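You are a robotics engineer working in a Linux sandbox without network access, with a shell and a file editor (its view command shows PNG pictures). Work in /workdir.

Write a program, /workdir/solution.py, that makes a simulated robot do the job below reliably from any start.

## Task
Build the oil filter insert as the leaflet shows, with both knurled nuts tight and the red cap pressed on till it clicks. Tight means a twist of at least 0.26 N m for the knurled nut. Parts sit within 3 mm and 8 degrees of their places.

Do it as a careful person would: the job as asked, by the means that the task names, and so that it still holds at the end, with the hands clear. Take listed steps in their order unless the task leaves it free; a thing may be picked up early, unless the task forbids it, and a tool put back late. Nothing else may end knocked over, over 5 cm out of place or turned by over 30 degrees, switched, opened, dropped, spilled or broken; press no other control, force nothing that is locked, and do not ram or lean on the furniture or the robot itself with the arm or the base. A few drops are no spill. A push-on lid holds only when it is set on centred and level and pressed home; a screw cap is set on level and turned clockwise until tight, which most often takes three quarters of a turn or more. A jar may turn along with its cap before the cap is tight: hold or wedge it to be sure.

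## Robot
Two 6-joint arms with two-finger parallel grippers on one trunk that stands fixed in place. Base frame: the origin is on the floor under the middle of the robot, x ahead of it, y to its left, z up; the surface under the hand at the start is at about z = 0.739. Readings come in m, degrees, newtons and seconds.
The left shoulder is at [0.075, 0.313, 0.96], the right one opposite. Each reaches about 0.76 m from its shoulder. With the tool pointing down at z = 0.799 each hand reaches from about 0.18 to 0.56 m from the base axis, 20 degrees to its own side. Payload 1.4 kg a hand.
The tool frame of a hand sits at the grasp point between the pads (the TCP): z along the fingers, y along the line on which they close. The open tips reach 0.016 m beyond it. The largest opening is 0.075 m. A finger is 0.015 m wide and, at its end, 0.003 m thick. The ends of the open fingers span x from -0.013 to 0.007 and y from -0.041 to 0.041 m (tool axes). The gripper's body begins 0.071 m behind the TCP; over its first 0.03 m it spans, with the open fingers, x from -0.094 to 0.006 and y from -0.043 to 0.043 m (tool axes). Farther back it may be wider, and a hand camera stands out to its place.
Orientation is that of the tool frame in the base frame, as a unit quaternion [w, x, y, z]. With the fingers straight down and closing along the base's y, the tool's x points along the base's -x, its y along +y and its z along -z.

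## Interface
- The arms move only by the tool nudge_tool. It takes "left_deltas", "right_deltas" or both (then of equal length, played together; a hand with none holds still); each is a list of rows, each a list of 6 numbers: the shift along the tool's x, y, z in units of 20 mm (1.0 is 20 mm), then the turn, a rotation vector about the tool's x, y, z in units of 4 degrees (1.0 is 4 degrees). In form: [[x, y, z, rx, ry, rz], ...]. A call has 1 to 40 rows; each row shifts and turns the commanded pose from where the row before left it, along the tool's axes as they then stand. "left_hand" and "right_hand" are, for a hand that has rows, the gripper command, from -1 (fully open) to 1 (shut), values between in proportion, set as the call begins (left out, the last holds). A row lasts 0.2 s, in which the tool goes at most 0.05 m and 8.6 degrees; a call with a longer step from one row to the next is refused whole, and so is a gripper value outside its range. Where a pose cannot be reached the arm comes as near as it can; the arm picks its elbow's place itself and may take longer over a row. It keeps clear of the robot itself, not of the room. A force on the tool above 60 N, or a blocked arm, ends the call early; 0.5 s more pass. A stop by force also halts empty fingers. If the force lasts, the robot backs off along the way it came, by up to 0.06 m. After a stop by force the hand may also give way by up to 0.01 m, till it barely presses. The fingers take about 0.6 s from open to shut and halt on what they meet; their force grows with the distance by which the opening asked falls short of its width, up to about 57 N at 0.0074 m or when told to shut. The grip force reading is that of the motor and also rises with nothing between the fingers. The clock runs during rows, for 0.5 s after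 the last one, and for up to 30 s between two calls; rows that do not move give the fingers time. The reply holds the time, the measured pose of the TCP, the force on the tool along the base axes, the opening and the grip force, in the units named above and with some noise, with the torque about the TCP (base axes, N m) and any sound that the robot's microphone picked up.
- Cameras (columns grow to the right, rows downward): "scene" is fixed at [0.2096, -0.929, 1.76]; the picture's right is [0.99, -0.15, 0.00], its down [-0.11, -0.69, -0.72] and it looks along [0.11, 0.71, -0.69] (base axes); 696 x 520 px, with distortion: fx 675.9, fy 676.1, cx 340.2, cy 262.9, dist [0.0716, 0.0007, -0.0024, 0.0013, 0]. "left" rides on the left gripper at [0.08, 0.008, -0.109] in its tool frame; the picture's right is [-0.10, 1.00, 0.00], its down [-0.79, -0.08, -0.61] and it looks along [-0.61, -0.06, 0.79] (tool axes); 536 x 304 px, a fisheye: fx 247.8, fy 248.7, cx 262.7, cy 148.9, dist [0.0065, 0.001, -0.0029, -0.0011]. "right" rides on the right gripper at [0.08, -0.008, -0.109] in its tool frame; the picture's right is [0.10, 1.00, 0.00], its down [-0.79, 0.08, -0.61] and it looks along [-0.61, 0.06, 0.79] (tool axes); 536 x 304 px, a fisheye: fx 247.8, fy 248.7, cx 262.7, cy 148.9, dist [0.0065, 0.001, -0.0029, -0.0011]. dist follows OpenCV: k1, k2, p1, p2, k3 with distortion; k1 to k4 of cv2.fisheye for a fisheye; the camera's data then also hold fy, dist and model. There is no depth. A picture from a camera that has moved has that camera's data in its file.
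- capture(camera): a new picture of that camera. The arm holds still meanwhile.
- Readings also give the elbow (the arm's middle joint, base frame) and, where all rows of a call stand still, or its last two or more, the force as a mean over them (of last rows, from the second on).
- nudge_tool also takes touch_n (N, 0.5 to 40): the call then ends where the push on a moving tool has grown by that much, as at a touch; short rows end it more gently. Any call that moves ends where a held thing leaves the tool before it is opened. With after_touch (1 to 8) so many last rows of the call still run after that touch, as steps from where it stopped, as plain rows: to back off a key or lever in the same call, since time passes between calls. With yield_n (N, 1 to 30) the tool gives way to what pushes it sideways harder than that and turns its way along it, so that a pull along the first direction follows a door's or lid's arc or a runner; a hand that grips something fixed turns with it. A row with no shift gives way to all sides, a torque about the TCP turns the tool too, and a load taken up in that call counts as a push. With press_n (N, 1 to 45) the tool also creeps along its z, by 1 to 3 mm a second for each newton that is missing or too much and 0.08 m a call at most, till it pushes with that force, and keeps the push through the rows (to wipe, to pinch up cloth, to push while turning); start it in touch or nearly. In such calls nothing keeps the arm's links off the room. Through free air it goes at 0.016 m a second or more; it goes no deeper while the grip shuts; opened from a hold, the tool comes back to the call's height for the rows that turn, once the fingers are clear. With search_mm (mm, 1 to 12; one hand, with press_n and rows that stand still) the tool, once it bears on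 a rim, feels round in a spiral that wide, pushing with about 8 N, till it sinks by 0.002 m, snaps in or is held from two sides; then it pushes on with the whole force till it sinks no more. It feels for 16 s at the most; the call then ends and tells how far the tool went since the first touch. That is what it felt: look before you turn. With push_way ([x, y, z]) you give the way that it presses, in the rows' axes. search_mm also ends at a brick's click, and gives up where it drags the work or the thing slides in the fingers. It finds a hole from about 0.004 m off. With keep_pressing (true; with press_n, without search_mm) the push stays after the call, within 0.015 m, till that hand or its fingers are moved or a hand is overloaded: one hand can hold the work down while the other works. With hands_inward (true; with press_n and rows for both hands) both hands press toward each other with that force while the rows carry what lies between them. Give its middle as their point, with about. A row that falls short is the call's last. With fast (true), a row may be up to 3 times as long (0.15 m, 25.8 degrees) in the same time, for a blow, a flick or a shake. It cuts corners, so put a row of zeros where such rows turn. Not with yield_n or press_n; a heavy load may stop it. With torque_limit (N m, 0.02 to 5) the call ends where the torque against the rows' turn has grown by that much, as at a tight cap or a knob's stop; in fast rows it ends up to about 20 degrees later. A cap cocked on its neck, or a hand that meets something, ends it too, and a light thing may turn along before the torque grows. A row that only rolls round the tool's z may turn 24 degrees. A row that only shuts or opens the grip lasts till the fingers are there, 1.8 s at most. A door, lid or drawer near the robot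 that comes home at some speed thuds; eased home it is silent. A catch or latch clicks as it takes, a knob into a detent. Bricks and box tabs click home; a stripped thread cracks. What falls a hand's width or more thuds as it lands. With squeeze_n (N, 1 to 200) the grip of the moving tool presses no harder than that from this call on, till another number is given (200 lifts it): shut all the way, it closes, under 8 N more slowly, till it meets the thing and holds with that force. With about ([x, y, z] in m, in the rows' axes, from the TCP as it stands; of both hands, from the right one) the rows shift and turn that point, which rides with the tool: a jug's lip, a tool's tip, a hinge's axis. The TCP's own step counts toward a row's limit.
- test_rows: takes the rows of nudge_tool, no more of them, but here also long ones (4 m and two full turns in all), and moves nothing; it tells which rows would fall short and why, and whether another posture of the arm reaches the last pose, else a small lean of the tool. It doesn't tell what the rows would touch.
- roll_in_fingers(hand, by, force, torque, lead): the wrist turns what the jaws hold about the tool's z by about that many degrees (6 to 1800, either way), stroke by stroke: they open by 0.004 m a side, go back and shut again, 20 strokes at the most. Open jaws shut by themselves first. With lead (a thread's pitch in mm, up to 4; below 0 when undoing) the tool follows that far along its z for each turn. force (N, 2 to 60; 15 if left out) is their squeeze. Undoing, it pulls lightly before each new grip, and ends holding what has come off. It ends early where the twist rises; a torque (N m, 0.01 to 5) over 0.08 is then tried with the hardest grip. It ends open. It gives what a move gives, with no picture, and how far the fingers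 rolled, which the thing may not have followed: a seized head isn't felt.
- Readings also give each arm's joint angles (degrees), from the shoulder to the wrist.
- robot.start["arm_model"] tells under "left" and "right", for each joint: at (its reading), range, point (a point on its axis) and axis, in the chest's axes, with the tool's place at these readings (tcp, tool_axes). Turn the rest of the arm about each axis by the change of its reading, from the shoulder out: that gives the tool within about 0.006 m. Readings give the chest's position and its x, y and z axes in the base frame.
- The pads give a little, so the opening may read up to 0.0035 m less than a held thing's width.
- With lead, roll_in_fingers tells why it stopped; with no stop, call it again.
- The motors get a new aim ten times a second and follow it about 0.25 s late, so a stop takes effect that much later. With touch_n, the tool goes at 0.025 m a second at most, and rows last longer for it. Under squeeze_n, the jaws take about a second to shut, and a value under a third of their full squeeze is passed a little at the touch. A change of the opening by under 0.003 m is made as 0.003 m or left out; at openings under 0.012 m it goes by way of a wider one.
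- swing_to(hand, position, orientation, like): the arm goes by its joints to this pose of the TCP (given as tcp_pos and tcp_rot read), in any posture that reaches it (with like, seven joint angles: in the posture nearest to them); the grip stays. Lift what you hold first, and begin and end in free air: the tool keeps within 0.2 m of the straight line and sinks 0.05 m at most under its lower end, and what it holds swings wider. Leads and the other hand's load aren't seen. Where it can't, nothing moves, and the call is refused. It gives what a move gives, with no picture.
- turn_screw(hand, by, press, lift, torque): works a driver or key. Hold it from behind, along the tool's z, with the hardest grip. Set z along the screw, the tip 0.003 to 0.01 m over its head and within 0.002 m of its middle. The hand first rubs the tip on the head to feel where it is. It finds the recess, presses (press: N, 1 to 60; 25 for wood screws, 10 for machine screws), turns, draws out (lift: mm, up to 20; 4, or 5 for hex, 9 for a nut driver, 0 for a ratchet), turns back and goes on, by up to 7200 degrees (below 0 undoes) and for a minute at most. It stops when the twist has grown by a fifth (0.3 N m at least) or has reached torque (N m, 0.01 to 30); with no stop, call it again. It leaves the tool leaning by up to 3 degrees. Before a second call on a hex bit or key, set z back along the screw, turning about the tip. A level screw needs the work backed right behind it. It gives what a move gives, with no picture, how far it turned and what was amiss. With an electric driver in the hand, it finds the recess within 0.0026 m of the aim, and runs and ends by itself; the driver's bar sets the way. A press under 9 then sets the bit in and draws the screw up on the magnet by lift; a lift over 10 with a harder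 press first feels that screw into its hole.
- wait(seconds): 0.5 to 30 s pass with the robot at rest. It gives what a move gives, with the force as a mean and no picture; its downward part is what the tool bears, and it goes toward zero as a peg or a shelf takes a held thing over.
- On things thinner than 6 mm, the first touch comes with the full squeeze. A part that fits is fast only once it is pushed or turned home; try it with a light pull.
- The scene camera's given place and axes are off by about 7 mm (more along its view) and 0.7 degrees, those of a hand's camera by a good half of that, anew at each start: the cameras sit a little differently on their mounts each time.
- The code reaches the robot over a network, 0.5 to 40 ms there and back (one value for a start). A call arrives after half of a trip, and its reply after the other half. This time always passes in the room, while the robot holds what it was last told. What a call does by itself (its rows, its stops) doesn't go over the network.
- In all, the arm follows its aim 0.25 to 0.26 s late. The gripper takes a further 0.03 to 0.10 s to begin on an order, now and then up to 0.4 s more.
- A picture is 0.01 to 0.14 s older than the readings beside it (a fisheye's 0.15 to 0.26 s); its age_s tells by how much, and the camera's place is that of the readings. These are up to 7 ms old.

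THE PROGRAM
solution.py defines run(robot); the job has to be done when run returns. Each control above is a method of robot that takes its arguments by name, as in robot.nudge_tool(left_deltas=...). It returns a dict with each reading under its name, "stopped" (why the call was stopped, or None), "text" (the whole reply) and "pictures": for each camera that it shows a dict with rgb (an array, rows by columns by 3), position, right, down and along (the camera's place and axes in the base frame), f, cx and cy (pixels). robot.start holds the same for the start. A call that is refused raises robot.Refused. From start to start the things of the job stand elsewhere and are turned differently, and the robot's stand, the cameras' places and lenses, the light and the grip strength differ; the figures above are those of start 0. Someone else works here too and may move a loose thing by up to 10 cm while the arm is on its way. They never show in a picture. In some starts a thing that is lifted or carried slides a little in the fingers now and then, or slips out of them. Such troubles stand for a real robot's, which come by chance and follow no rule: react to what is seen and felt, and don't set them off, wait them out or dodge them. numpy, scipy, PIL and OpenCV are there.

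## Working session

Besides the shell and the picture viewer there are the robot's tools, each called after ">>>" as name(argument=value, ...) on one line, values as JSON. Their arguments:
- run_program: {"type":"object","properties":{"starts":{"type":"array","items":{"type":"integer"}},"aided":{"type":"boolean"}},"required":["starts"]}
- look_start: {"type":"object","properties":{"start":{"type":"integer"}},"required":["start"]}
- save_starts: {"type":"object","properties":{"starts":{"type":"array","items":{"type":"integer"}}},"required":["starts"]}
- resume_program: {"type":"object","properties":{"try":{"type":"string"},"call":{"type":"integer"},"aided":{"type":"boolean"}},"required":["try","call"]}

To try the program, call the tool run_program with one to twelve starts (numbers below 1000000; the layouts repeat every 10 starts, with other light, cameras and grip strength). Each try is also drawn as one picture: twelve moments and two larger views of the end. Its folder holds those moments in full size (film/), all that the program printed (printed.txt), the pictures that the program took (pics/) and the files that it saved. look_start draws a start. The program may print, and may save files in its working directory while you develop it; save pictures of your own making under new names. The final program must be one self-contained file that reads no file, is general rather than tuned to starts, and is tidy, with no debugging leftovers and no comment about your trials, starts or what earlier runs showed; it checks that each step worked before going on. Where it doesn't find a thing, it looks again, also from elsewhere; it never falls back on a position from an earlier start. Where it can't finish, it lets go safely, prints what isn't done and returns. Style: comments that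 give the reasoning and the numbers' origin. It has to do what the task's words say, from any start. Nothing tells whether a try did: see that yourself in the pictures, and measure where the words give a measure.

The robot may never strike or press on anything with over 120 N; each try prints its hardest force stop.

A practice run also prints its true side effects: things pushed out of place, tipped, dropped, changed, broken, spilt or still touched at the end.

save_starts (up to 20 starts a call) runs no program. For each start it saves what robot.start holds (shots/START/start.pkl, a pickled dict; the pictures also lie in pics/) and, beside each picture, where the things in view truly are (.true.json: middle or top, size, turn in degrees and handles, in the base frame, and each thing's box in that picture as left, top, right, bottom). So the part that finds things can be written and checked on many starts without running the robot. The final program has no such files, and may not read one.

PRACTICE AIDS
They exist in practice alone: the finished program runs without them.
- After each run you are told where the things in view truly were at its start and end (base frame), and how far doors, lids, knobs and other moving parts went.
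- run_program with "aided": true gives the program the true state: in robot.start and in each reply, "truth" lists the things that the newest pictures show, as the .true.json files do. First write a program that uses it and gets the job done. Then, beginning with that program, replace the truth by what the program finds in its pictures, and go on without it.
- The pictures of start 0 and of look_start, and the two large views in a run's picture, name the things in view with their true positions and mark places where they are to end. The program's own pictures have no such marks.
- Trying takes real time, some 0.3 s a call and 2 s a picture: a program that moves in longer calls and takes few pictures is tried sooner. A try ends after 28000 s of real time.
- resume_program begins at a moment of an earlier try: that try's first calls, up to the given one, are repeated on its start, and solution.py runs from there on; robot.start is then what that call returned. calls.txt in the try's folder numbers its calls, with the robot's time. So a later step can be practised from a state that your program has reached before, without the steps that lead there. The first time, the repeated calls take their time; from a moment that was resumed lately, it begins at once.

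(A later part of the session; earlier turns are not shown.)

```bash
cd /workdir; cat src/h_a_search.py src/h_bench.py
```

```text
# ---------------------------------------------------------------- parts that have fallen

def contrasts(view, blur):
    """Two complex numbers for each pixel: its edge, with twice the normal's angle, and the way in
    which the colour gets cooler. Steel is cooler than wood; brass, bronze and red are warmer."""
    gx, gy = view.slopes()
    slope = gx + 1j * gy
    edge, cooler = (slope * slope).mean(2), slope[..., 2] - slope[..., 0]
    both = np.dstack([edge / (abs(edge) + 0.1 ** 2), cooler / np.hypot(abs(cooler), 0.12)])
    inside = view.framed(np.dstack(np.meshgrid(*map(np.arange, view.size))), 4)[..., None]
    return cv2.GaussianBlur(both.view(np.float32) * inside * view.novel[..., None], (0, 0), blur) * inside


def rim_contrast(view, shape, middles, axes, blur):
    """How well each point of a shape's rim shows, for many middles and axes. Pixels are complex here."""
    z, radius, angle, warmth = np.float32(shape.rim.T)
    marks = middles[:, None] + axes[:, None] * [[-0.5], [0], [0.5]] * shape.height
    marks, t = np.complex64(view.pixels(marks) @ [1, 1j]), 2 * z / float(shape.height) - 1
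    way = unit(marks[:, 2:] - marks[:, :1])
    far = np.float32(norm(middles - view.eye, axis=1, keepdims=True))
    roundness = np.float32(abs(((middles - view.eye) * axes).sum(1, keepdims=True))) / far + 1e-3
    uv = marks @ np.array([t * (t - 1) / 2, 1 - t * t, t * (t + 1) / 2])
    uv += way * float(view.focus[0]) / far * radius * (1j * np.cos(angle) + roundness * np.sin(angle))
    undo = np.conj(way * (1j * roundness * np.cos(angle) + np.sin(angle)))
    undo /= abs(undo) + 1e-12
    found = sample(contrasts(view, blur), np.stack([uv.real, uv.imag], -1)).view(np.complex64)
    return ((found[..., 0] * undo + warmth * found[..., 1]) * undo).real


class Search:
    """Seeks a part that rests in any way between the corners low and high: on the bench, on one of
    the posts, with an end on each, or propped up. Random guesses are scored, and the best are varied."""
    CELL = 5 * MM

    def __init__(self, views, low, high, posts, fences, columns):
        axes = [np.arange(a, b, self.CELL) for a, b in zip(low, high)]
        self.views, self.low, self.size, self.spots = views, np.array(low), list(map(len, axes)), grid(*axes, [-0.1])
        over = lambda posts: post_gaps(self.spots[:, None], np.zeros(1), posts)
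        # Nothing stays on top of a narrow post, so that is put out of sight.
        tops = np.where(posts[:, 4] + posts[:, 5] > 15 * MM, posts[:, 6], 1.0)
        self.ground, self.fenced = ((over(posts) < 3 * MM) * tops).max(1), over(fences).min(1) < -5 * MM
        self.spots[:, 2] = self.ground + 12 * MM
        self.seen = np.array([v.sees(self.spots, columns) & (norm(self.spots - v.eye, axis=1) < 0.5) for v in views])
        # Guesses go where all views show some contrast.
        busy = [sample(cv2.GaussianBlur(norm(contrasts(v, 0.5), axis=2), (0, 0), 6), v.pixels(self.spots)) for v in views]
        count = self.seen.sum(0)
        self.odds = np.exp(2 * (self.seen * np.log(np.add(busy, 0.01))).sum(0) / np.maximum(count, 1))
        self.odds = self.odds * (count > 1) * ~self.fenced + 1e-9

    def cell(self, P):
        steps = np.round((P[..., :2] - self.low) / self.CELL).astype(np.int32)
        return np.ravel_multi_index(np.moveaxis(steps, -1, 0), self.size, "clip")

    def laid(self, shape, guesses):
        """Poses for rows of x, y, yaw, rest, and the rise and tilt by which a prop changes that rest.
        A part lies on the highest line that joins a point of the ground before its middle with one behind."""
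        spans = np.linspace(0.04, 0.44, 5) * max(shape.height, 2 * shape.radius)
        reach = turn(2, guesses[:, 2])[:, :2, 0] * spans[:, None, None]
        before, behind = (zip(spans, self.ground[self.cell(guesses[:, :2] + side * reach)]) for side in (1, -1))
        level, slope = np.full((2, len(guesses)), -1.0)
        for (a, front), (b, back) in itertools.product(before, behind):
            middle = (front * b + back * a) / (a + b)
            level, slope = np.maximum(level, middle), np.where(middle > level, (front - back) / (a + b), slope)
        rests = np.array(shape.rests)[guesses[:, 3].astype(int)]
        # One that stands on a small foot, or is propped up, goes by the ground under its middle alone.
        alone = (rests[:, 2, 2] > 0.99) & (shape.height > shape.radius) | (guesses[:, 4] != 0) & (abs(slope) > 0.8)
        level, slope = np.where(alone, self.ground[self.cell(guesses)], level), slope * ~alone
        R = turn(2, guesses[:, 2]) @ turn(1, guesses[:, 5] - np.arctan(slope))
        return pose(np.c_[guesses[:, :2], level + guesses[:, 4] + (abs(slope) > 0.8)], R) @ rests

    def scores(self, shape, poses, blur):
        """Of two opposite points of the rim the fainter counts, so that a lone edge gains nothing."""
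        cells = self.cell(apply(poses, np.outer(shape.rim[:, 0], EZ)))
        middles, total = point(poses, shape.height / 2 * EZ), np.zeros(cells.shape, np.float32)
        possible = (middles[:, 2] > 4 * MM) & (middles[:, 2] < 0.2) & ~self.fenced[self.cell(middles)]
        for view, seen in zip(self.views, self.seen):
            some = seen[cells].any(1) & possible
            total[some] += seen[cells[some]] * rim_contrast(view, shape, middles[some], poses[some, :3, 2], blur)
        total /= self.seen.sum(0)[cells] + 1
        return np.minimum(total[:, ::2], total[:, 1::2]).mean(1)

    def poses(self, shape, rng):
        """The likely poses, the best first."""
        count = int(np.clip(4 * len(self.spots), 24000, 90000))
        spots = self.spots[rng.choice(len(self.spots), count, p=self.odds / self.odds.sum()), :2]
        props = rng.normal(0, [7 * MM, 20 * DEG], (count, 2)) * (rng.random((count, 1)) < 0.5)
        guesses = np.c_[spots, rng.uniform(0, 2 * np.pi, count), rng.integers(len(shape.rests), size=count), props]
        length = max(shape.height, 2 * shape.radius)
        for blur, keep, brood in ((2.5, 1500, 20), (1.5, 400, 40), (0.8, 200, 40), (0.5, 100, 1)):
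            # Being freer, a propped pose fits chance edges better; it has to win by a fifth.
            propped = guesses[:, 4] != 0
            order = np.argsort(-self.scores(shape, self.laid(shape, guesses), blur) / (1 + 0.2 * propped))
            # Only the best of like guesses goes on, or one find would crowd out all others.
            kinds = np.c_[np.round(guesses[:, :4] / [6 * MM, 6 * MM, 2, 1]), propped]
            _, firsts = np.unique(kinds[order], axis=0, return_index=True)
            guesses = np.repeat(guesses[order[np.sort(firsts)[:keep]]], brood, 0)
            noise = rng.normal(size=guesses.shape) * blur * (np.arange(len(guesses)) % brood > 0)[:, None]
            guesses[:, :2] += noise[:, :2] * MM + self.laid(shape, guesses)[:, :2, 2] * noise[:, 3:4] * shape.height / 25
            guesses[:, 2] += noise[:, 2] * 2 * MM / shape.height
            guesses[:, 4:] += noise[:, 4:] * [MM, 2 * MM / length] * (guesses[:, 4:] != 0)
        return self.laid(shape, guesses)


# ---------------------------------------------------------------- the bench as the robot knows it

WORK_AREA = ((-0.25, -0.47), (0.29, 0.495))  # the part of the bench that belongs to this job
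SEEN = 0.5  # a thing that is there shows 0.65 to 0.9 of its outline, and chance edges up to 0.4
NEAR = [1.2 * MM, 1.2 * MM, 0.5 * MM]  # how far a thing may seem to be off when it is seen anew from near by


def level_shifts(most):
    side = np.arange(-most, most + 1e-6, 0.5 * MM)
    return grid(side, side, [0.0])


class Bench:
    """Both arms, what they have found on the bench, and the ways of looking at it."""
    FIRST_GUESS = np.array([0.53, 0.03, 0.737])  # the middle of the bench's work area, in the robot's frame
    # Until the bench has been looked over, the hands stay short of its back and above all of it:
    # the tallest part in its rack is 0.167 high.
    UNSEEN = np.vstack([post((0, 0), 2.0, 0.2), post((0.6, 0), 0, 0.5, (0.5, 2))])

    def __init__(self, robot):
        self.rng = np.random.default_rng(0)
        self.arms = [Arm(robot, name, self.FIRST_GUESS) for name in ("left", "right")]
        self.fixed = [Thing(BASE, np.eye(4)), Thing(BASE_FOOT, np.eye(4))]
        self.fixed += [Thing(ROD, upright([*place, DISC_TOP])) for place in ROD_PLACES]
        # A seat on the base or a slot in a rack is filled when it is among the things.
        self.seats = [Thing(shape, upright([*place, foot * MM]), depth * MM, mouth * MM)
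                      for shape, places, foot, depth, mouth in STEPS for place in places]
        self.things, self.slots, self.views = list(self.fixed), [], []
        self.fences = self.UNSEEN

    def other(self, arm):
        return self.arms[arm is self.arms[0]]

    def posts(self, arm, without=()):
        stand = arm.model.stand
        # The robot's own platform is 0.24 x 0.84 m and ends 0.067 m under the shoulders.
        platform = post(point(stand, [-0.02, -0.3 * arm.side, 0]), 20 * MM, stand[2, 3] - 0.05,
                        (0.12, 0.42), yaw_of(stand))
        # The shaft stands loose in its bush and leaps if it is brushed, so it is given a wider berth.
        berth = np.array([0, 0, 0, 0, 0, 3, 3]) * MM
        return np.vstack([platform, self.fences] + [t.shape.posts(t.T) + berth * (t.shape is SHAFT)
                                                    for t in self.standing(without)])

    def standing(self, without=()):
        return [t for t in self.things if t not in without and all(t is not arm.held for arm in self.arms)]

    def space(self, arm, without=()):
        return Space(arm, self.posts(arm, without), self.other(arm))

    def go(self, arm, goal, opening=None):
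        """Takes the arm to a posture. The fingers change to opening at whichever end has room."""
        space = self.space(arm)
        early = opening if opening and space.clearance(arm.q, opening) > 10 * MM else None
        corners = space.route(goal, early or arm.width, self.rng)
        if corners is None:
            raise Trouble(f"the {arm.name} arm finds no clear way")
        arm.follow(corners, opening=early)
        if opening != early:
            arm.rest(3, opening=opening)

    def outlooks(self, arm, low, high, count=4000):
        """Postures with the tool between the corners low and high, turned in many ways."""
        place = self.rng.uniform(low, high, (count, 3))
        away = place - arm.model.stand[:3, 3]
        swing, lean, roll = self.rng.uniform([-60, 0, -50], [60, 65, 50], (count, 3)).T * DEG
        R = attitude(np.arctan2(away[:, 1], away[:, 0]) + swing, lean) @ turn(2, roll)
        q, room = arm.model.joints(pose(place, R))
        return q[room > 4 * DEG]

    def roomy(self, arm, q):
        return q[self.space(arm).clearance(q, OPEN) > 20 * MM]

    def in_sight(self, arm, q, points, border=12):
        """Which points the hand's camera would have in its picture at each posture, and from how far."""
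        lens = View(arm.first_picture, np.eye(4), hand_blockers(arm.width, arm.model.mount))
        seen = apply(inv(arm.model.camera(q)), points)
        sight = lens.framed(lens.pixels(seen), border)
        sight[sight] = lens.sees(seen[sight])
        return sight, norm(seen, axis=-1)

    def columns(self, without=()):
        """All that can hide something from a camera."""
        held = [Thing(arm.held.shape, arm.carried) for arm in self.arms if arm.held and arm.held not in without]
        return np.vstack([t.shape.columns(shifted(t.T, -2 * MM * EZ), MM) for t in self.standing(without) + held])

    def sight_base(self, arm, view):
        """Improves the arm's model, and with it the view's pose, where the view shows the base."""
        prior, columns = arm.model.base_belief(arm.q), self.columns()
        doubt = np.sqrt(np.diag(np.linalg.inv(prior)))[:3].max()
        start = coarse_base(view, min(3 * doubt + 6 * MM, 0.18)) if doubt > 2 * MM else np.eye(4)
        fit = Fit([view], lambda v, T: BASE.outline(v, T, carry_columns(T, columns)), np.eye(4), prior, start,
                  (7, 5, 3, 2, 1.5, 1.5) if doubt > 2 * MM else (3, 2, 1.5, 1.5))
        if fit.count < 60 or fit.support < 0.6:
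            return False
        arm.model.add_base(arm.q, view.T, fit)
        view.T = arm.model.camera(arm.q)
        return True

    def sight_fingers(self, arm, views):
        """The fingers in the hand's own pictures tell how its camera sits."""
        own = [View(view.picture, arm.model.mount) for view in views]
        outline = lambda view, T: carried(T, finger_outline(arm.width))
        side = np.arange(-12, 13) * MM
        start, _ = best_pose(own[:3], outline, np.eye(4), pose(grid(side, side, side[::2])))
        fit = Fit(own, outline, np.eye(4), belief(6 * MM, 0.6 * DEG), start)
        if fit.support < 0.5:
            raise Trouble(f"the {arm.name} camera does not show the fingers")
        arm.model.add_fingers(arm.model.mount, fit)

    def calibrate(self, arm, wanted=9):
        """Looks at the base from the postures that tell the most about the arm."""
        views = []
        for _ in range(3 * wanted):
            # Until the base has been seen, its place is in doubt by a hand's width.
            rim = ring(80 * MM, 8, DISC_TOP) * (1 if views else [1.6, 2, 1])
            q = self.outlooks(arm, [-0.3, -0.35, 0.23], [0.06, 0.35, 0.36], 20000)
            eye = arm.model.camera(q)[:, :3, 3] - DISC_TOP * EZ
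            q = q[(norm(eye, axis=1) < 0.43) & (eye[:, 2] > 0.58 * norm(eye, axis=1))]
            q = self.roomy(arm, q[np.argsort(-self.in_sight(arm, q, rim)[0].sum(1))[:80]])
            q = q[:50 if views else 1]
            gain = [arm.model.news(posture) - stride(posture, arm.q) for posture in q]
            self.go(arm, q[np.argmax(gain)])
            view = arm.look()
            if self.sight_base(arm, view):
                views.append((arm.q, view))
            if len(views) == wanted:
                break
        else:
            raise Trouble(f"the {arm.name} camera does not find the base")
        self.sight_fingers(arm, [view for _, view in views])
        for q, view in views:
            view.T = arm.model.camera(q)
            self.views.append(view)

    def survey(self, arm, spots, times=2, most=8):
        """Takes pictures until each of the spots has been seen that many times from near by."""
        seen = np.zeros(len(spots))
        for view in self.views:
            seen += view.sees(spots, self.columns()) & (norm(spots - view.eye, axis=1) < 0.45)
        low, high = spots[:, 1].min() - 0.1, spots[:, 1].max() + 0.1
        q = self.roomy(arm, self.outlooks(arm, [-0.32, low, 0.23], [0.08, high, 0.34]))
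        sight, far = self.in_sight(arm, q, spots)
        sight &= (far < 0.45) & (arm.model.camera(q)[:, 2:3, 3] - spots[:, 2] > 0.55 * far)
        eyes = arm.model.camera(q)[:, :3, 3]
        for _ in range(most):
            gain = sight @ np.maximum(times - seen, 0) ** 2
            if gain.max() < 0.02 * len(spots):
                break
            best = np.argmax(gain * (1 - 0.3 * stride(q, arm.q)))
            self.go(arm, q[best])
            view = arm.look()
            self.sight_base(arm, view)
            self.views.append(view)
            seen += sight[best] & view.sees(spots, self.columns())
            sight[norm(eyes - eyes[best], axis=1) < 60 * MM] = False

    def locate(self, thing, views, shifts, spread):
        """Fits a thing that is where it was noted, or at one of the shifts, give or take spread."""
        shape, columns = thing.shape, self.columns([thing])
        outline = lambda view, T: shape.outline(view, T, columns)
        views = sorted(views, key=lambda view: -len(outline(view, thing.T)) / norm(view.eye - thing.middle) ** 2)[:4]
        starts = best_pose(views, outline, thing.T, shifted(thing.T, shifts))[0], thing.T
        prior = belief(spread, [2e-3, 2e-3, 5 * DEG if shape.period or abs(thing.T[2, 2]) < 0.9 else 1e-4])
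        there, here = (Fit(views, outline, start, prior, windows=(3, 2, 1.5, 1.5)) for start in starts)
        return here if here.support > there.support + 0.03 else there

    def lacking(self, shape):
        return KIT[shape] - sum(thing.shape is shape for thing in self.things)

    def find(self, shape, zone=WORK_AREA):
        """Adds to the things those lacking of this shape that stand upright in the zone."""
        columns = self.columns()
        face = shape.edges[abs(shape.edges[:, 2] - shape.face) < MM]
        yaws = np.arange(0, shape.period + 1e-6, 2 * MM / norm(face[:, :2], axis=1).max())
        on_bench = belief([3 * MM, 3 * MM, 0.3 * MM], [1e-4, 1e-4, 3 * DEG if shape.period else 1e-4])
        chart, fits = Chart(self.views, *zone, shape.face, columns), []
        spots, hue = shape.paint or (face[:, :3], np.zeros(3))
        score = lambda T: chart.edges_met(carried(T, face)) + chart.painted(apply(T, spots), hue)
        for T in chart.peaks(score, yaws, KIT[shape] + 5, max(shape.radius / 2, 8 * MM)):
            near = [view for view in self.views if norm(view.eye - T[:3, 3]) < 0.5]
            fit = Fit(near, lambda v, T: shape.outline(v, T, columns), T, on_bench, windows=(3, 2, 1.5))
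            if fit.support > SEEN and shape.tint(near, fit.T, columns) > 0.45:
                fits.append(fit)
        for fit in sorted(fits, key=lambda fit: -fit.support):
            if self.lacking(shape) > 0 and self.elbow_room(Thing(shape, fit.T)) > -6 * MM:
                note('found ' + shape.name[:4], np.r_[fit.T[:3, 3], 0, 0, 0], int(fit.support * 100))
                self.things.append(Thing(shape, fit.T))

    def guesses(self, shape, views, low, high):
        """Where the edges that no known thing accounts for suggest a part of this shape."""
        for view in views:
            edges = np.vstack([t.shape.outline(view, t.T, self.columns([t])) for t in self.standing()])
            dashes = view.pixels(edges[:, None, :3] + edges[:, None, 3:6] * [[-2.5 * MM], [2.5 * MM]])
            view.novel = cv2.polylines(np.ones(view.size[::-1], np.uint8), np.int32(dashes.round()), False, 0, 2)
        posts = np.vstack([t.shape.posts(t.T) for t in self.standing()])
        search = Search(views, low, high, posts, self.fences, self.columns())
        return [Thing(shape, T) for T in search.poses(shape, self.rng)]

    def seek(self, shape):
        """Examines the three spots where a fallen part most likely is; tells if it was found."""
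        tried = []
        for guess in self.guesses(shape, self.views, *WORK_AREA):
            if len(tried) < 3 and all(norm(guess.middle - middle) > 30 * MM for middle in tried):
                if self.examine(guess):
                    return True
                tried.append(guess.middle)
        return False

    def examine(self, guess):
        """Looks closely for a part about where it is guessed to be, and adds it to the things if it is there."""
        self.things = self.standing([guess]) + [guess]
        views, reach = self.close_views(guess), guess.shape.height / 4 + 15 * MM
        self.things.remove(guess)
        guesses = self.guesses(guess.shape, views, guess.middle[:2] - reach, guess.middle[:2] + reach)
        support, thing = max((self.weigh(guess, views) for guess in guesses[:30]), key=lambda weighed: weighed[0])
        note('sought ' + thing.shape.name[:4], np.r_[thing.middle, 0, 0, 0], round(lean_of(thing.T) / DEG), int(support * 100))
        if support > SEEN:
            self.things.append(Thing(thing.shape, thing.T, self.depth_of(thing)))
        return support > SEEN

    def depth_of(self, thing):
        """How far a thing has to rise to be clear of those among which it has fallen."""
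        rises = np.arange(0, 0.16, 0.01)
        return rises[np.argmax([self.elbow_room(Thing(thing.shape, shifted(thing.T, (rise + FREE) * EZ))) > 5 * MM
                                for rise in rises])]

    def close_views(self, thing, count=3):
        """Pictures of a thing from near by and from several sides."""
        arm, columns = self.arms[int(thing.middle[1] < 0)], self.columns([thing])
        self.stand_aside(self.other(arm))
        marks = apply(thing.T, np.outer([0, 0.5, 1], thing.shape.height * EZ))
        low = [*thing.middle[:2] - [0.22, 0.15], marks[:, 2].max() + 0.07]
        q = self.outlooks(arm, low, np.add(low, [0.3, 0.3, 0.12]), 20000)
        sight, far = self.in_sight(arm, q, marks, 30)
        eyes, views = arm.model.camera(q)[:, :3, 3], []
        free = [~pierces(0 * eyes + mark, eyes - mark, columns).any(1) for mark in marks]
        merit = (sight & np.transpose(free)).sum(1) - 10 * far.mean(1)
        best = np.argsort(-merit)[:600]
        q, eyes, merit = q[best], eyes[best], merit[best] - 10 * (self.space(arm).clearance(q[best], OPEN) < 20 * MM)
        for _ in range(count):
            self.go(arm, q[merit.argmax()])
            views.append(arm.look())
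            self.sight_base(arm, views[-1])
            merit = merit - 1.5 * np.exp(-(norm(eyes - views[-1].eye, axis=1) / 0.1) ** 2)
        return views

    def weigh(self, thing, views):
        """How much of a guessed thing's outline the views show, and the thing as fitted to them."""
        shape, columns = thing.shape, self.columns()
        outline = lambda view, T: shape.outline(view, T, columns)
        spins = thing.T @ pose(R=turn(2, np.arange(0, shape.period + 1e-6, DEG)))
        start, _ = best_pose(views, outline, thing.T, spins)
        prior = belief(2 * MM, [2 * DEG, 2 * DEG, 2 * DEG if shape.period else 1e-4], start[:3, :3])
        T = Fit(views, outline, start, prior, windows=(4, 3, 2)).T
        # Each view is a pixel or so off in its own way.
        fits = [Fit([view], outline, T, 16 * prior, windows=(2, 1.5)) for view in views]
        return np.average([fit.support for fit in fits], weights=[fit.count + 1 for fit in fits]), Thing(shape, T)

    def elbow_room(self, thing):
        """The least gap between a thing and all others."""
        posts = np.vstack([self.fences] + [t.shape.posts(t.T) for t in self.standing([thing])])
        balls = thing.shape.balls
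        return post_gaps(apply(thing.T[None], balls[:, :3]), balls[:, 3], posts).min()

    def check_seats(self, step):
        """Notes which seats are filled, up to those of the step's shape. What is under a part that
        is there cannot have left; a part that sits too high counts as a loose one."""
        self.things = self.fixed + [seat for seat in self.seats if seat in self.things or seat.shape is step]
        there = []
        for seat in self.things[:len(self.fixed) - 1:-1]:
            if any(norm((other.place - seat.place)[:2]) < other.shape.radius for other in there):
                there.append(seat)
                continue
            fit = self.locate(seat, self.views, np.outer(np.arange(-10 * MM, seat.depth + 3 * MM, MM), EZ), MM)
            note('seat ' + seat.shape.name[:4], offset(fit.T, seat.T), int(fit.support * 100))
            high = fit.T[2, 3] - seat.place[2]
            if fit.support > SEEN and seat.shape is CAP:
                self.raise_top(high)
            if fit.support > SEEN and fit.T[2, 3] - seat.place[2] < 4 * MM:
                there.append(seat)
                continue
            self.things.remove(seat)
            if fit.support > SEEN:
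                self.things.append(Thing(seat.shape, fit.T, seat.depth - high))

    def raise_top(self, rise):
        """The seats of gear and cap ride on the shaft, which may leap and stick in the plate."""
        for seat in self.seats[-2:]:
            seat.T = shifted(seat.T, rise * EZ)

    def sight_square(self, view):
        """Sees how the loose shaft is turned, and whether it sticks 9 mm high, for the gear's seat."""
        plate, gear = (next(seat for seat in self.seats if seat.shape is shape) for shape in (PLATE, GEAR))
        hub = point(self.locate(plate, [view], level_shifts(3 * MM), NEAR).T, PLATE.height * EZ)
        held = self.columns(self.standing())

        def outline(view, T):
            edges, pin = carried(T, SQUARE), np.r_[point(T, 15 * MM * EZ), EZ, 9.5 * MM, 2.5 * MM]
            facing = ((view.eye - edges[:, :3]) * edges[:, 6:9]).sum(1) > 0
            return edges[facing & view.sees(edges[:, :3], np.vstack([held, pin]))]

        prior = belief([0.4 * MM, 0.4 * MM, 0.2 * MM], [1e-4, 1e-4, 3 * DEG])
        fit = max((Fit([view], outline, upright(hub + rise * MM * EZ, yaw_of(gear.T) + yaw * DEG), prior, windows=(2, 1.5))
                   for rise, yaw in grid([0.5, 9.5], np.arange(-42, 43, 6))), key=lambda fit: fit.support)
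        note('square', offset(fit.T, gear.T), round(offset(fit.T, gear.T)[5] / DEG), int(fit.support * 100))
        self.raise_top(fit.T[2, 3] - gear.place[2])
        gear.T = fit.T

    def check_slots(self):
        self.slots = [Thing(shape, rack.T @ pose(np.array(place) * MM), depth * MM)
                      for rack in self.things for shape, place, depth in STOWAGE.get(rack.shape, ())]
        likely = [slot for slot in self.slots if self.lacking(slot.shape) > 0]
        self.things += likely
        for slot in likely:
            fit = self.locate(slot, self.views, level_shifts(2 * MM), MM)
            note('slot ' + slot.shape.name[:4], offset(fit.T, slot.T), int(fit.support * 100))
            if fit.support < SEEN:
                self.things.remove(slot)

    def find_leaflet(self):
        """The white leaflet is about 0.42 x 0.3 m and leans back; a flight of steps covers it."""
        foot, columns = line_edge(-0.21 * EY, 0.21 * EY, -EX), self.columns()
        chart = Chart(self.views, (0.04, -0.45), (0.3, 0.45), 0, columns)
        T = chart.peaks(lambda T: chart.edges_met(carried(T, foot)), np.arange(-25, 25, 0.4) * DEG, 1, 0.05)[0]
        shift, lean = grid(np.arange(150, 280) * MM, np.arange(15, 45, 0.5) * DEG).T
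        sides = []
        for out in (EY, -EY):
            edge = line_edge(0 * EZ, 0.12 * EZ, out, -1)
            outline = lambda view, T: carried(T, edge)[view.sees(apply(T, edge[:, :3]), columns)]
            sides.append(best_pose(self.views, outline, T @ pose(0.21 * out, turn(1, 30 * DEG)),
                                   T @ pose(np.outer(shift, out), turn(1, lean)))[0])
        sheet, half = np.mean(sides, 0), norm(offset(*sides)[:3]) / 2
        note('leaflet', offset(T, T), *lean_of(np.array(sides)) / DEG, half * 2e3)
        steps = [post(point(sheet, z * EZ) + 0.2 * T[:3, 0], 0, (z + 0.035) * sheet[2, 2], (0.2, half), yaw_of(T))
                 for z in np.arange(10) * 0.035]
        # Left and right of the work area lie the things of other jobs, the taller ones toward the back.
        (_, right), (_, left) = WORK_AREA
        self.fences = np.vstack(steps + [post((x, y), 0, top, (0.25, 0.3))
                                         for y in (right - 0.28, left + 0.31) for x, top in ((0, 0.04), (0.31, 0.15))])

    def take_stock(self, step):
        """Notes anew all that the views show: on the base, in the racks and loose on the bench."""
        self.check_seats(step)
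        if step is None:
            self.find_leaflet()
        self.find(RACK)
        self.find(HOLDER)
        self.check_slots()
        for shape in (PLATE, GEAR, BUSH, NUT, CAP):
            if self.lacking(shape) > 0:
                self.find(shape)

    def look_around(self, step=None):
        """Looks over the whole work area, and again from elsewhere while something is lacking."""
        for times in (2, 4):
            for arm in self.arms:
                self.stand_aside(self.other(arm))
                self.survey(arm, grid(np.arange(-0.24, 0.17, 0.04), np.arange(0, 0.5, 0.04) * arm.side, [0.015]), times)
            known = np.array([thing.place for thing in self.things])
            self.take_stock(step)
            # From afar, a small part that has tumbled onto another face can pass for upright.
            for thing in self.standing(self.seats) if step else ():
                if len(thing.shape.rests) > 2 and norm(known - thing.place, axis=1).min() > 4 * MM:
                    self.examine(thing)
            for shape in WEIGHTS:
                while self.lacking(shape) > 0 and self.seek(shape):
                    print(f"Found a stray {shape.name}.")
            if max(map(self.lacking, KIT)) <= 0:
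                break
        self.views = []

    def stand_aside(self, arm):
        place = arm.model.stand[:3, 3] * [1, 1, 0] + [0.27, 0.17 * arm.side, 0.3]
        goal = arm.model.joints(pose(place, attitude(30 * DEG * arm.side, 25 * DEG)))[0]
        if abs(goal - arm.q).max() > 3 * DEG:
            self.go(arm, goal)

    def get_ready(self):
        for arm in self.arms:
            place = arm.tool[:3, 3]
            arm.glide(pose([*place[:2], max(place[2], 0.26)], attitude(0, 12 * DEG)), 20 * MM, opening=OPEN)
        for arm in self.arms:
            self.stand_aside(arm)
        for arm in self.arms:
            self.calibrate(arm)
            if arm is self.arms[0]:
                other = self.other(arm)
                other.model.given_stand = pose(point(arm.model.stand, other.foot - arm.foot))
                other.model.solve()
            self.stand_aside(arm)
```

```bash
cd /workdir; cat src/i_plan.py src/j_job.py
```

```text
# ---------------------------------------------------------------- choosing grasps
# A grasp is given by the height along the part, the lean from its axis, and the spin about it.

LEANS, SPINS = np.arange(-175, 181, 5) * DEG, np.arange(48) * 7.5 * DEG
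WIDE, NARROW, PINCH = 6.5 * MM, 4 * MM, 3 * MM  # between open finger and part: on taking, on letting go, at least
FREE = 8 * MM  # how far above what it sat in a part begins and ends its way
BRISK = 12 * MM  # a row's step where a part slides in its seat


def grasp_poses(shape):
    """Tool poses in the part's frame (holds x leans x spins)."""
    poses, along, beside = [], np.cos(LEANS), abs(np.sin(LEANS))
    for hold in shape.holds:
        # Near its top, a part is taken by the middle of the finger's tip; lower down, by the whole
        # pad. From the side, the tips end short of the bench on which it may lie.
        beyond = np.where(beside > 0.85, np.minimum(shape.width_at(hold) / 2 - (2 + 2 * abs(along)) * MM, 8 * MM),
                          8 * MM if hold > shape.height - 16 * MM else 14 * MM)
        tip = beyond * abs(along) + 5 * MM * beside + 2.5 * MM
        height = np.where(along > 0, np.maximum(hold, shape.floor + tip), np.minimum(hold, shape.height - tip))
        back = pose(MM * EX + np.outer(beyond - FINGERTIP[2], EZ))
        poses.append(pose(height[:, None, None] * EZ, attitude(SPINS, LEANS[:, None])) @ back[:, None])
    return np.array(poses)


def discomfort(gaps, room):
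    """0 with 6 mm to spare all round and 10 degrees at each joint; about 1 for each that is used up."""
    cost = (np.clip(1 - gaps / (6 * MM), 0, None) ** 2).sum(-1) + np.clip(1 - room / (10 * DEG), 0, None) ** 2
    return np.where((gaps.min(-1) > 0.5 * MM) & (room > 0), cost, np.inf)


def rate_poses(space, tools, rise, opening, leeway=0.0):
    """The cost of each tool pose, from which the tool also has to go straight up by rise."""
    cost = np.full(tools.shape[:-2], np.inf)
    fit = tools[..., 2, 2] < -np.cos(68 * DEG)
    q, room = space.arm.model.joints(tools[fit])
    room = np.minimum(room, space.arm.model.joints(shifted(tools[fit], rise * EZ))[1])
    fit[fit] = room > 0
    if fit.any():
        q = q[room > 0]
        # The wrist is calibrated best about its middle.
        twist = 0.04 * ((q[:, 4] - np.pi / 2) ** 2 + q[:, 5] ** 2)
        cost[fit] = discomfort(space.gaps(q, opening) + leeway, room[room > 0]) + twist
    return cost


def rate_grasps(space, thing, gap):
    """The cost of each grasp on a thing where it is, or where it is to go. At a pinch, the hand
    may brush the bench and what is low."""
    shape = thing.shape
    space = space.beside(thing)
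    leeway = np.r_[space.posts[:, 6] < DISC_TOP + 5 * MM, 1, 0, 0] * 3 * MM * (gap == PINCH)
    return np.array([rate_poses(space, thing.T @ tools, thing.depth + FREE, shape.width_at(hold) + 2 * gap, leeway)
                     for hold, tools in zip(shape.holds, grasp_poses(shape))])


def best_grasp(shape, taking, leaving):
    """The cost and the index of the grasp that suits both taking and leaving a part best."""
    alike = round(2 * np.pi / shape.period) if shape.period else len(SPINS)
    leaving = np.tile(leaving.reshape(*leaving.shape[:2], alike, -1).min(2), alike)
    # A steep hand sees the part's foot and hardly sags. A low hold gives that foot a short
    # lever, and leaves a part that slides some length to slide on.
    holds = shape.holds[:, None, None]
    cost = taking + leaving + (LEANS[:, None] - 15 * DEG) ** 2 + 4 * holds + 0.2 * (holds > shape.height - 20 * MM)
    return cost.min(), np.unravel_index(cost.argmin(), cost.shape)


def way_out(space, T, opening):
    """A pose straight behind or above T at which the open fingers are well clear of everything."""
    lengths, options = np.arange(0, 101, 5) * MM, []
    for up, back in ((1, 0), (1, 1), (0, 1), (-0.4, 1)):
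        poses = shifted(T, lengths[:, None] * unit(up * EZ - back * T[:3, 2]))
        q, room = space.arm.model.joints(poses)
        gaps = space.clearance(q, opening)
        reached = np.logical_and.accumulate(room > min(room[0], 0) - 0.8 * DEG) & (lengths > 0)
        pinched = np.maximum.accumulate(np.maximum(min(gaps[0], 4 * MM) - MM - gaps, 0))
        merit = np.minimum(gaps, 15 * MM) - 0.1 * abs(lengths - 45 * MM) + 0.01 * np.minimum(room, 5 * DEG)
        options += zip((merit - 5 * pinched)[reached], poses[reached])
    if not options:
        raise Trouble("the hand has no way out")
    return max(options, key=lambda option: option[0])[1]


# ---------------------------------------------------------------- moving parts

class Handling(Bench):
    """Takes a part from where it is and sets it in a place."""

    def __init__(self, robot):
        super().__init__(robot)
        self.tried = []  # the tool's pose at each grasp so far; where a second is needed, another is better

    def plan(self, things, seat, gaps=(WIDE, NARROW)):
        """The first move of the best way to get one of the things into the seat: thing, arm, grasp
        index and place. Where no grasp suits both ends, it is set down and taken anew in between."""
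        def rate(thing, gap=gaps[0]):
            tools = thing.T @ grasp_poses(thing.shape)
            stale = sum(0.5 * np.exp(-((tools - T) ** 2 @ [4, 4, 4, 3000]).sum(-1)) for T in self.tried)
            return [stale + rate_grasps(Space(arm, self.posts(arm, [thing])), thing, gap) for arm in self.arms]

        def best_move(taking):
            moves = [(np.inf,)]
            for place, (onward, leaving) in goals.items():
                for arm, *costs in zip(self.arms, taking, leaving):
                    cost, index = best_grasp(seat.shape, *costs)
                    moves.append((cost + onward, arm, index, place))
            return min(moves, key=lambda move: move[0])

        starts, goals, stops = {thing: rate(thing) for thing in things}, {seat: (0, rate(seat, gaps[1]))}, None
        for _ in range(4):
            thing = min(starts, key=lambda thing: best_move(starts[thing])[0])
            cost, *move = best_move(starts[thing])
            if cost < np.inf:
                return thing, *move
            stops = stops or {stop: rate(stop) for stop in self.stopovers(thing)}
            goals = {stop: (best_move(costs)[0], costs) for stop, costs in stops.items()}
        if PINCH in gaps:
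            raise Trouble(f"no hand can bring a {seat.shape.name} to its place")
        return self.plan(things, seat, (PINCH, PINCH))

    def roomy_spots(self):
        """The spot with the most room in each third of the bench's near half."""
        spots = grid(np.arange(-0.18, 0.02, 0.01), np.arange(-0.39, 0.39, 0.01), [0.0]).reshape(-1, 3, 26, 3)
        posts = np.vstack([t.shape.posts(t.T) for t in self.standing()])
        return [third[post_gaps(third, np.array([60 * MM]), posts).min(1).argmax(), 0]
                for third in spots.swapaxes(0, 1).reshape(3, -1, 1, 3)]

    def stopovers(self, thing):
        """Free places for a thing: empty slots, and every steady way of resting on the roomy spots."""
        shape = thing.shape
        # So near the bench the hand tips by 85 degrees at most; from 102 a part falls onto its side by itself.
        rests = shape.rests + [shape.resting(102 * DEG)] * bool(thing.T[2, 2] < -0.9)
        places = [Thing(shape, upright(spot, yaw) @ rest) for spot in self.roomy_spots() for rest in rests
                  for yaw in np.arange(0, 360, 45 if abs(rest[2, 2]) < 0.9 or shape.period else 360) * DEG]
        return ([slot for slot in self.slots if slot.shape is shape and slot not in self.things]
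                + [place for place in places if place.middle[2] < 30 * MM and self.elbow_room(place) > 12 * MM])

    def confirm(self, arm, thing, reach):
        """Where a new picture shows the thing, which has to be within reach of where it was noted."""
        fit = self.locate(thing, [arm.look()], level_shifts(reach), NEAR)
        note('seen', offset(fit.T, thing.T), int(fit.support * 100))
        if fit.support < SEEN:
            raise Trouble(f"the {thing.shape.name} is not where it should be")
        return fit.T

    def grasp(self, arm, thing, index):
        """Shuts the fingers on a thing where it is."""
        shape = thing.shape
        grasp, width = grasp_poses(shape)[index], shape.width_at(shape.holds[index[0]])
        self.tried.append(thing.T @ grasp)
        self.stand_aside(self.other(arm))
        room = self.space(arm, [thing]).gaps(arm.model.joints(thing.T @ grasp[None])[0], width)[0, :-3].min()
        self.go_near(arm, thing.T @ grasp, width + 2 * np.clip(room, PINCH, WIDE))
        thing.T = self.confirm(arm, thing, 8 * MM)
        arm.approach(thing.T @ grasp, (14, 5))
        note('at', offset(arm.tool, thing.T @ grasp))
        if norm(offset(arm.tool, thing.T @ grasp)[:3]) > 4.5 * MM:
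            raise Trouble(f"something keeps the hand from the {shape.name}")
        arm.rest(6, opening=0)
        if abs(arm.width + 1.2 * MM - width) > 3 * MM:  # the pads give by about 1.2 mm
            raise Trouble(f"the fingers missed the {shape.name}")
        arm.held, arm.grip = thing, inv(arm.tool) @ thing.T
        arm.grip[1, 3] -= point(arm.grip, grasp[2, 3] * EZ)[1]  # the fingers centre what they hold

    def go_near(self, arm, T, opening):
        self.go(arm, arm.model.joints(way_out(self.space(arm), T, opening))[0], opening)

    def lift(self, arm, place, step):
        """Raises the held thing straight up till a picture shows that it is free of the place."""
        level = place.place[2] + place.depth + FREE
        for _ in range(4):
            arm.glide(shifted(arm.target, max(level + 3 * MM - arm.carried[2, 3], 0) * EZ), step)
            self.check_grip(arm)
            if arm.carried[2, 3] > level - 3 * MM:
                return
        raise Trouble(f"the {arm.held.shape.name} does not come free")

    def check_grip(self, arm):
        """Sees how the held thing sits in the fingers. It may have slid, and swung between the pads."""
        view = arm.look()
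        based = self.sight_base(arm, view)
        shape, columns = arm.held.shape, self.columns([arm.held])
        pivot = pose(inv(arm.grip)[:3, 3])
        outline = lambda view, T: shape.outline(view, T @ inv(pivot), columns)
        prior = belief([MM, 0.7 * MM, MM], np.array([0.7, 1.2, 0.7]) * DEG, arm.tool[:3, :3])
        expected = arm.carried @ pivot
        fit = Fit([view], outline, expected, prior)
        for swings in ([0], np.arange(-15, 16, 1.5)):
            slide, swing = grid(np.arange(-min(shape.height / 2, 65 * MM), 12 * MM, 0.7 * MM), swings).T
            poses = pose(expected[:3, 3] + np.outer(slide, expected[:3, 2]),
                         arm.tool[:3, :3] @ turn(1, swing * DEG) @ arm.grip[:3, :3])
            other = Fit([view], outline, best_pose([view], outline, expected, poses)[0], prior)
            fit = other if other.support > fit.support + 0.05 else fit
        before = arm.grip
        note('grip', offset(inv(arm.tool) @ fit.T @ inv(pivot), before), int(fit.support * 100), 'B' * based)
        if fit.support < SEEN:
            raise Trouble(f"the {shape.name} does not sit right in the fingers")
        arm.grip = inv(arm.tool) @ fit.T @ inv(pivot)

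    def put(self, arm, place):
        """Sets the held thing in its place. Where it does not enter, it is tried on a spiral out to 4 mm."""
        for k in range(10):
            goal = self.line_up(arm, place, turn(2, 2.4 * k)[:, 0] * np.sqrt(k) * 1.3 * MM)
            try:
                seated = self.lower(arm, goal, place)
            except Trouble:
                if arm.held:
                    self.lift(arm, place, BRISK)
                raise
            if seated:
                self.settle(arm, goal)
                self.things.remove(arm.held)
                self.things.append(place)
                place.T, arm.held = pose(place.place, goal[:3, :3]), place
                return
            self.lift(arm, place, BRISK)
        raise Trouble(f"the {place.shape.name} does not go in")

    def line_up(self, arm, place, shift):
        """Brings the held thing over its place, and anew if pictures from there call for another pose."""
        for _ in range(3):
            goal, noted = self.bring(arm, shifted(place.T, shift), place.depth), place.T
            planned = goal @ inv(arm.grip)
            self.check_grip(arm)
            if place.shape is GEAR and place in self.seats:
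                self.sight_square(arm.look())
            goal = moved(goal, offset(place.T, noted))
            change = offset(goal @ inv(arm.grip), planned)
            if norm(change[:3]) < 3 * MM and norm(change[3:]) < 2.5 * DEG:
                break
        return goal

    def bring(self, arm, T, depth):
        """Carries the held thing to above T, or a like pose that suits the hand better; returns that."""
        shape = arm.held.shape
        goals = T @ pose(R=turn(2, np.arange(0, 2 * np.pi - 1e-6, shape.period or 5 * DEG)))
        tools = goals @ inv(arm.grip)
        space = Space(arm, self.posts(arm), loaded=False)
        cost = rate_poses(space, tools, depth + FREE, arm.width + 2 * NARROW, 3 * MM)
        if cost.min() == np.inf:
            raise Trouble(f"the {shape.name} is held so that it cannot be set in")
        # It arrives as high as the arm reaches, in case it has slid on the way.
        q, room = arm.model.joints(shifted(tools[cost.argmin()], np.outer(depth + FREE + np.arange(0, 25, 4) * MM, EZ)))
        self.go(arm, q[room >= min(room[0], 2 * DEG)][-1])
        return goals[cost.argmin()]

    def lower(self, arm, goal, place):
        """Lets the held thing down to goal, and tells if it got there. A short first stride shows
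        whether it enters. All strides are brisk, since the loose shaft leaps if it is scraped for long."""
        above = lambda height: shifted(goal, height * EZ) @ inv(arm.grip)
        level = lambda: arm.carried[2, 3] - goal[2, 3]
        arm.approach(above(place.mouth + 3 * MM), ((place.depth - place.mouth) / MM + 6, 4, 2), EZ)
        note('hover', offset(arm.carried, goal))
        weight, aimed = arm.load, place.mouth - 9 * MM
        while True:
            expected = max(min(level() - 6 * MM, place.mouth - 4 * MM), 3 * MM)
            arm.glide(above(aimed if aimed > 4 * MM else -2 * MM), BRISK)
            if level() > expected:
                # A light push helps it over a chamfer or past friction, but not past a flat rim.
                note('caught', offset(arm.carried, goal))
                arm.glide(above(level() - 2 * MM), BRISK)
                arm.bear(weight - 3, 2)
                arm.load = weight
            if not 3 * MM < level() <= expected:
                break
            aimed = level() - 2 * BRISK
        if 4 * MM < level() < place.mouth - 4 * MM:
            self.check_grip(arm)  # it may have slid down ahead of the fingers
        note('end', offset(arm.carried, goal))
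        return level() < 6 * MM  # no seat has a ledge that low

    def settle(self, arm, goal):
        """Hands the weight over to the seat, or the soft wrist would spring up, and sets the thing
        straight: a tall one that is let go a degree off plumb rocks and may jump out."""
        arm.bear(0, 2)
        aim = pose(arm.carried[:3, 3] - MM * EZ, goal[:3, :3])
        arm.glide(aim @ inv(arm.grip), BRISK)
        for _ in range(5):
            askew = np.cross(arm.carried[:3, 2], goal[:3, 2])
            say(' askew %.2f' % (norm(askew) / DEG), end='')
            if norm(askew) * arm.held.shape.height < 0.6 * MM:
                break
            aim = moved(aim, np.r_[0, 0, 0, 0.7 * askew])
            arm.glide(aim @ inv(arm.grip))

    def let_go(self, arm):
        """Lets the held thing go, and sees that it stays in its place, or how it comes to lie on the bench."""
        thing, arm.held = arm.held, None
        self.withdraw(arm)
        if thing.depth:
            self.confirm(arm, thing, 2 * MM)
        elif not self.examine(thing):
            raise Trouble(f"the {thing.shape.name} has rolled off")

    def withdraw(self, arm):
        """Opens the fingers, if they are shut, and takes the hand a little way off."""
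        if arm.load:
            arm.bear(0, 3)
        if arm.opening == 0:
            arm.rest(4, opening=min(arm.width + 2 * NARROW + 2 * MM, OPEN))
        arm.glide(way_out(self.space(arm), arm.tool, arm.opening))

    def set_aside(self, arm):
        """Lets the held thing down on a roomy spot just as it hangs. It has to be looked for anew."""
        stand = arm.model.stand[:3, 3]
        spot = min(self.roomy_spots(), key=lambda spot: abs(spot[1] - stand[1]))
        T = pose(spot, attitude(np.arctan2(spot[1] - stand[1], spot[0] - stand[0]), 20 * DEG))
        centres, radii = arm.balls(arm.model.joints(T)[0], arm.width)
        T = shifted(T, -(centres[:, 2] - radii).min() * EZ)
        self.go(arm, arm.model.joints(shifted(T, 30 * MM * EZ))[0])
        arm.glide(T, 4 * MM)
        self.things.remove(arm.held)
        arm.held = None
        self.withdraw(arm)

    def free_hands(self):
        """Puts back what a hand holds, and takes both hands off the work."""
        for arm in self.arms:
            if arm.held:
                with contextlib.suppress(Trouble):
                    if arm.held not in self.seats:
                        self.put(arm, arm.held)
                    self.let_go(arm)
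            if arm.held:
                self.set_aside(arm)
            elif self.space(arm).clearance(arm.q, arm.width) < 8 * MM:
                self.withdraw(arm)
```

```bash
cd /workdir; cat src/k_job.py; cat dev/common.py dev/main_a.py
```

```text
# ---------------------------------------------------------------- the job

class Job(Handling):
    ATTEMPTS = 8  # at one seat, before giving up
    # A free nut reads 0.05 N m, and readings scatter by 0.1: FIRM is safely past the 0.26 asked
    # for. Pads that creep before that have to show ENOUGH, which is less than they gave in motion.
    FIRM, ENOUGH = 0.44, 0.29

    def __init__(self, robot):
        super().__init__(robot)
        self.fast = []  # nuts that are tight, and the cap once it has clicked

    def to_do(self):
        return [seat for seat in self.seats
                if seat not in self.things or seat.shape in (NUT, CAP) and seat not in self.fast]

    def build(self):
        self.get_ready()
        self.look_around()
        attempts, in_doubt = collections.Counter(), False
        while self.to_do() or in_doubt:
            seat = (self.to_do() or self.seats[-1:])[0]
            # The plate covers all that went before, so that is looked over first.
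            in_doubt |= seat.shape is PLATE and not attempts[seat]
            attempts[seat] += 1
            if attempts[seat] > 2 * self.ATTEMPTS:
                raise Trouble(f"too many attempts at the {seat.shape.name}")
            try:
                if in_doubt:
                    self.free_hands()
                    self.look_around(seat.shape)
                    in_doubt = False
                else:
                    self.work_on(seat)
            except Trouble as trouble:
                print(f"Looking again, since {trouble}.")
                say(' TROUBLE', self.arms[0].robot.n, trouble)
                in_doubt = True

    def work_on(self, seat):
        if seat.shape is NUT and seat in self.things:
            self.tighten(seat)
            self.fast.append(seat)
            return
        if seat in self.things:
            _, arm, index, _ = self.plan([seat], seat)
            self.grasp(arm, seat, index)
        else:
            arm = self.fetch(seat)
        if seat.shape is CAP and arm.held is seat:
            self.click_on(arm)
            self.fast.append(seat)
        else:
            self.let_go(arm)

    def fetch(self, seat):
        """Sets a part in the seat, or down on its way there; returns the arm, which still holds it."""
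        loose = [thing for thing in self.things if thing.shape is seat.shape and thing not in self.seats]
        if not loose:
            raise Trouble(f"no loose {seat.shape.name} is to be seen")
        in_the_way = [thing for thing in loose if norm(thing.middle[:2]) < BASE.radius]
        thing, arm, index, place = self.plan(in_the_way or loose, seat)
        say(arm.robot.n, seat.shape.name[:5], arm.name[0], '%.0f/%.0f' % (LEANS[index[1]] / DEG, seat.shape.holds[index[0]] * 1e3), '' if place is seat else 'STOPOVER', end='')
        self.fast = [other for other in self.fast if other is not seat]
        self.grasp(arm, thing, index)
        arm.bear(WEIGHTS[thing.shape])
        self.lift(arm, thing, 4 * MM)
        for listener in self.arms:
            listener.heard = ""
        self.put(arm, place)
        return arm

    def strokes(self, nut):
        """The arm that turns the nut best, its grasp, and the headings at which a stroke starts and ends."""
        order, options = np.argsort(-wrap(SPINS)), []
        for arm in self.arms:
            cost = rate_grasps(Space(arm, self.posts(arm)), nut, NARROW + MM)[0]
            for lean, grasp, row in zip(LEANS, grasp_poses(NUT)[0, :, 0], cost):
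                for fits, run in itertools.groupby(order, lambda k: row[k] < 0.7):
                    run = wrap(SPINS[list(run)])
                    half = min(np.ptp(run) / 2, 66 * DEG)
                    if fits and half > 10 * DEG:
                        options.append((half - 0.6 * abs(lean), arm, grasp, run.mean() + half, run.mean() - half))
        if not options:
            raise Trouble("no hand can turn the nut")
        return max(options, key=lambda option: option[0])[1:]

    def tighten(self, seat):
        """Runs a nut down by its six turns, stroke by stroke: the leaning hand swings round the rod."""
        nut = Thing(NUT, upright([*seat.place[:2], PLATE_TOP + MM]))
        arm, grasp, first, last = self.strokes(nut)
        at = lambda heading: upright(nut.place, heading) @ grasp
        arc = lambda a, b, step: at(np.linspace(a, b, int(abs(a - b) / step) + 2)[1:])
        heading = lambda T: yaw_of(T @ inv(grasp))
        opening = 2 * (NUT.radius + NARROW + MM)
        self.stand_aside(self.other(arm))
        self.go_near(arm, at(first), opening)
        arm.approach(at(first), (14, 5))
        say(arm.robot.n, 'stroke', arm.name, round(180 - lean_of(grasp) / DEG), round(first / DEG), round(last / DEG), end='')
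        turns, peaks = 0, []  # peaks are the twists reached since the nut last ran freely
        # Joint friction alone can pass 0.2 N m, so before the last turn it takes more to count.
        while turns < 9 and len(peaks) < 8 and sum(peak > self.FIRM for peak in peaks) < 1 + (turns < 5.5):
            arm.rest(4, opening=0)
            if abs(arm.width - 2 * NUT.radius) > 4 * MM:
                raise Trouble("the fingers missed the nut")
            step, limit = (3 * DEG, 0.2) if turns > 5.5 or peaks else (6 * DEG, 0.4)
            stopped = arm.trace(arc(first, last, step), torque_limit=limit)
            reached = heading(arm.tool)
            turns += max(first - reached, 10 * DEG) / (2 * np.pi)
            peaks = peaks if first - reached < 45 * DEG else []
            # The faster the turn, the more twist creeping pads pass on.
            onward = np.arange(reached, last, -(2 + len(peaks) / 2) * DEG)[1:9]
            if stopped and len(onward):
                say('\n  turns %.2f' % turns, arm.robot.n, end='')
                peaks = [peak for peak in peaks + [self.twist(arm, at(onward))] if peak > 0.2]
            arm.rest(3, opening=opening)
            arm.trace(arc(heading(arm.target), first, 6 * DEG))
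            arm.droop = (arm.droop + arm.meant - arm.q) / 2
        self.withdraw(arm)
        if max(peaks, default=0) < self.ENOUGH:
            raise Trouble("the nut does not get tight")
        seat.T = upright([*seat.place[:2], PLATE_TOP])

    def twist(self, arm, poses):
        """Turns on through the poses till the twist is firm; returns the most that two readings in a row gave."""
        readings, most = [0], 0
        for T in poses:
            arm.trace([T])
            readings.append(arm.reply[arm.name + "_ft_torque"][2])
            say(' %.2f' % readings[-1], NUTYAW(arm), end='')
            most = max(most, np.mean(readings[-2:]))
            if most > self.FIRM or readings[-1] > 0.6 or (len(readings) > 4 and most < 0.15):
                break
        arm.glide(arm.tool)
        return most

    def click_on(self, arm):
        """Presses the held cap on, harder each time till it clicks, and lets it go. The fingers keep
        it level. The same push frees a shaft that sticks in the plate."""
        cap, give = arm.held, 2 * MM  # of pads and links, under the 6 N that keep the cap down in between
        arm.bear(-6, 2)
        for force in (22, 36, 48, 48):  # a push fit takes up to 38 N, and the links' give costs a tenth
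            arm.push(force)
            self.raise_top(arm.carried[2, 3] + give - cap.place[2])
            note(str(force), offset(arm.carried, pose(CAP_LEVEL * EZ)), arm.heard)
            arm.glide(shifted(cap.T, -give * EZ) @ inv(arm.grip))
            if any("snap" in listener.heard for listener in self.arms) and cap.place[2] < CAP_LEVEL + 4 * MM and force > PRESS:
                self.raise_top(CAP_LEVEL - cap.place[2])
                return self.let_go(arm)
        raise Trouble("the cap did not click")


def run(robot):
    job = Job(robot)
    try:
        job.build()
    except Trouble as trouble:
        print(f"Giving up: {trouble}.")
    try:
        job.free_hands()
        for arm in job.arms:
            job.stand_aside(arm)
    except Trouble as trouble:
        print(f"The hands are not clear: {trouble}.")
    left = [seat.shape.name + (" (set on, but not fast)" if seat in job.things else "") for seat in job.to_do()]
    print("Not done: " + ", ".join(left) + "." if left else "The oil filter insert is built.")

import sys,pickle,time,copy,traceback; sys.path.insert(0,'/workdir/dev')
import ck
from rec import Rec
np.set_printoptions(precision=1,suppress=True,linewidth=200)
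SC=np.r_[[1e3]*3,[1/DEG]*3]
LOG=open('log.txt','w');SHOTS=open('shots.bin','wb');PRESS=0;JOB=[None]
def say(*a,end='\n'): print(*a,end=end,file=LOG,flush=True)
def note(tag,d,*more): say(' '+tag,','.join('%.1f'%x for x in (d*SC)[:3]),*more,end='')
def NUTYAW(arm): return ''
def hook(cls,name):
    def deco(f):
        old=getattr(cls,name);setattr(cls,name,lambda *a,**k:f(old,*a,**k))
    return deco
def checkpoint(b,name='ck'): ck.dump(b.__dict__,'%s%d.pkl'%(name,b.arms[0].robot.n),globals())
@hook(Arm,'look')
def _(old,a):
    v=old(a);b=JOB[0]
    ck.dump(dict(n=a.robot.n,arm=a.name,view=v,T0=v.T,tool=a.tool,width=a.width,things=[(t.shape,next((x.carried for x in b.arms if x.held is t),t.T)) for t in b.things],k=b.things.index(a.held) if a.held else None,truth=a.robot.log[-1][3].get('truth')),SHOTS,globals());return v
@hook(Job,'work_on')
def _(old,b,seat): checkpoint(b);old(b,seat);say()
@hook(Job,'take_stock')
def _(old,b,step):
    checkpoint(b,'st');say(b.arms[0].robot.n,'stock',len(b.views),end='');old(b,step);say(' lacking',[s.name for s in KIT if b.lacking(s)])
@hook(Job,'free_hands')
def _(old,b): checkpoint(b,'tr');old(b)
@hook(Job,'__init__')
def _(old,b,robot):
    JOB[0]=b
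    if robot.n:
        b.__dict__=ck.load(RESUME,globals(),robot);skip=['get_ready']+['look_around']*('/st' not in RESUME)
        b.__dict__.setdefault('tried',[])
        for a in b.arms: a.read(robot.start)
        for k in skip:
            def once(*a,k=k,old=getattr(Job,k)):
                setattr(Job,k,old)
                if k=='look_around' and '/tr' in RESUME: b.free_hands();b.look_around((b.to_do() or b.seats[-1:])[0].shape)
            setattr(Job,k,once)
    else: old(b,robot)
RESUME='/workdir/runs/'+open('/workdir/tmp/resume.txt').read().strip()+'.pkl'
real_run=run
def run(robot):
    robot=Rec(robot,int(RESUME.split('/')[-1][2:-4]) if robot.start.get('clock',9)>1 else 0)
    try: real_run(robot)
    except KeyboardInterrupt: pass
    finally: pickle.dump(robot.log,open('log.pkl','wb'))
PRESS=40
```

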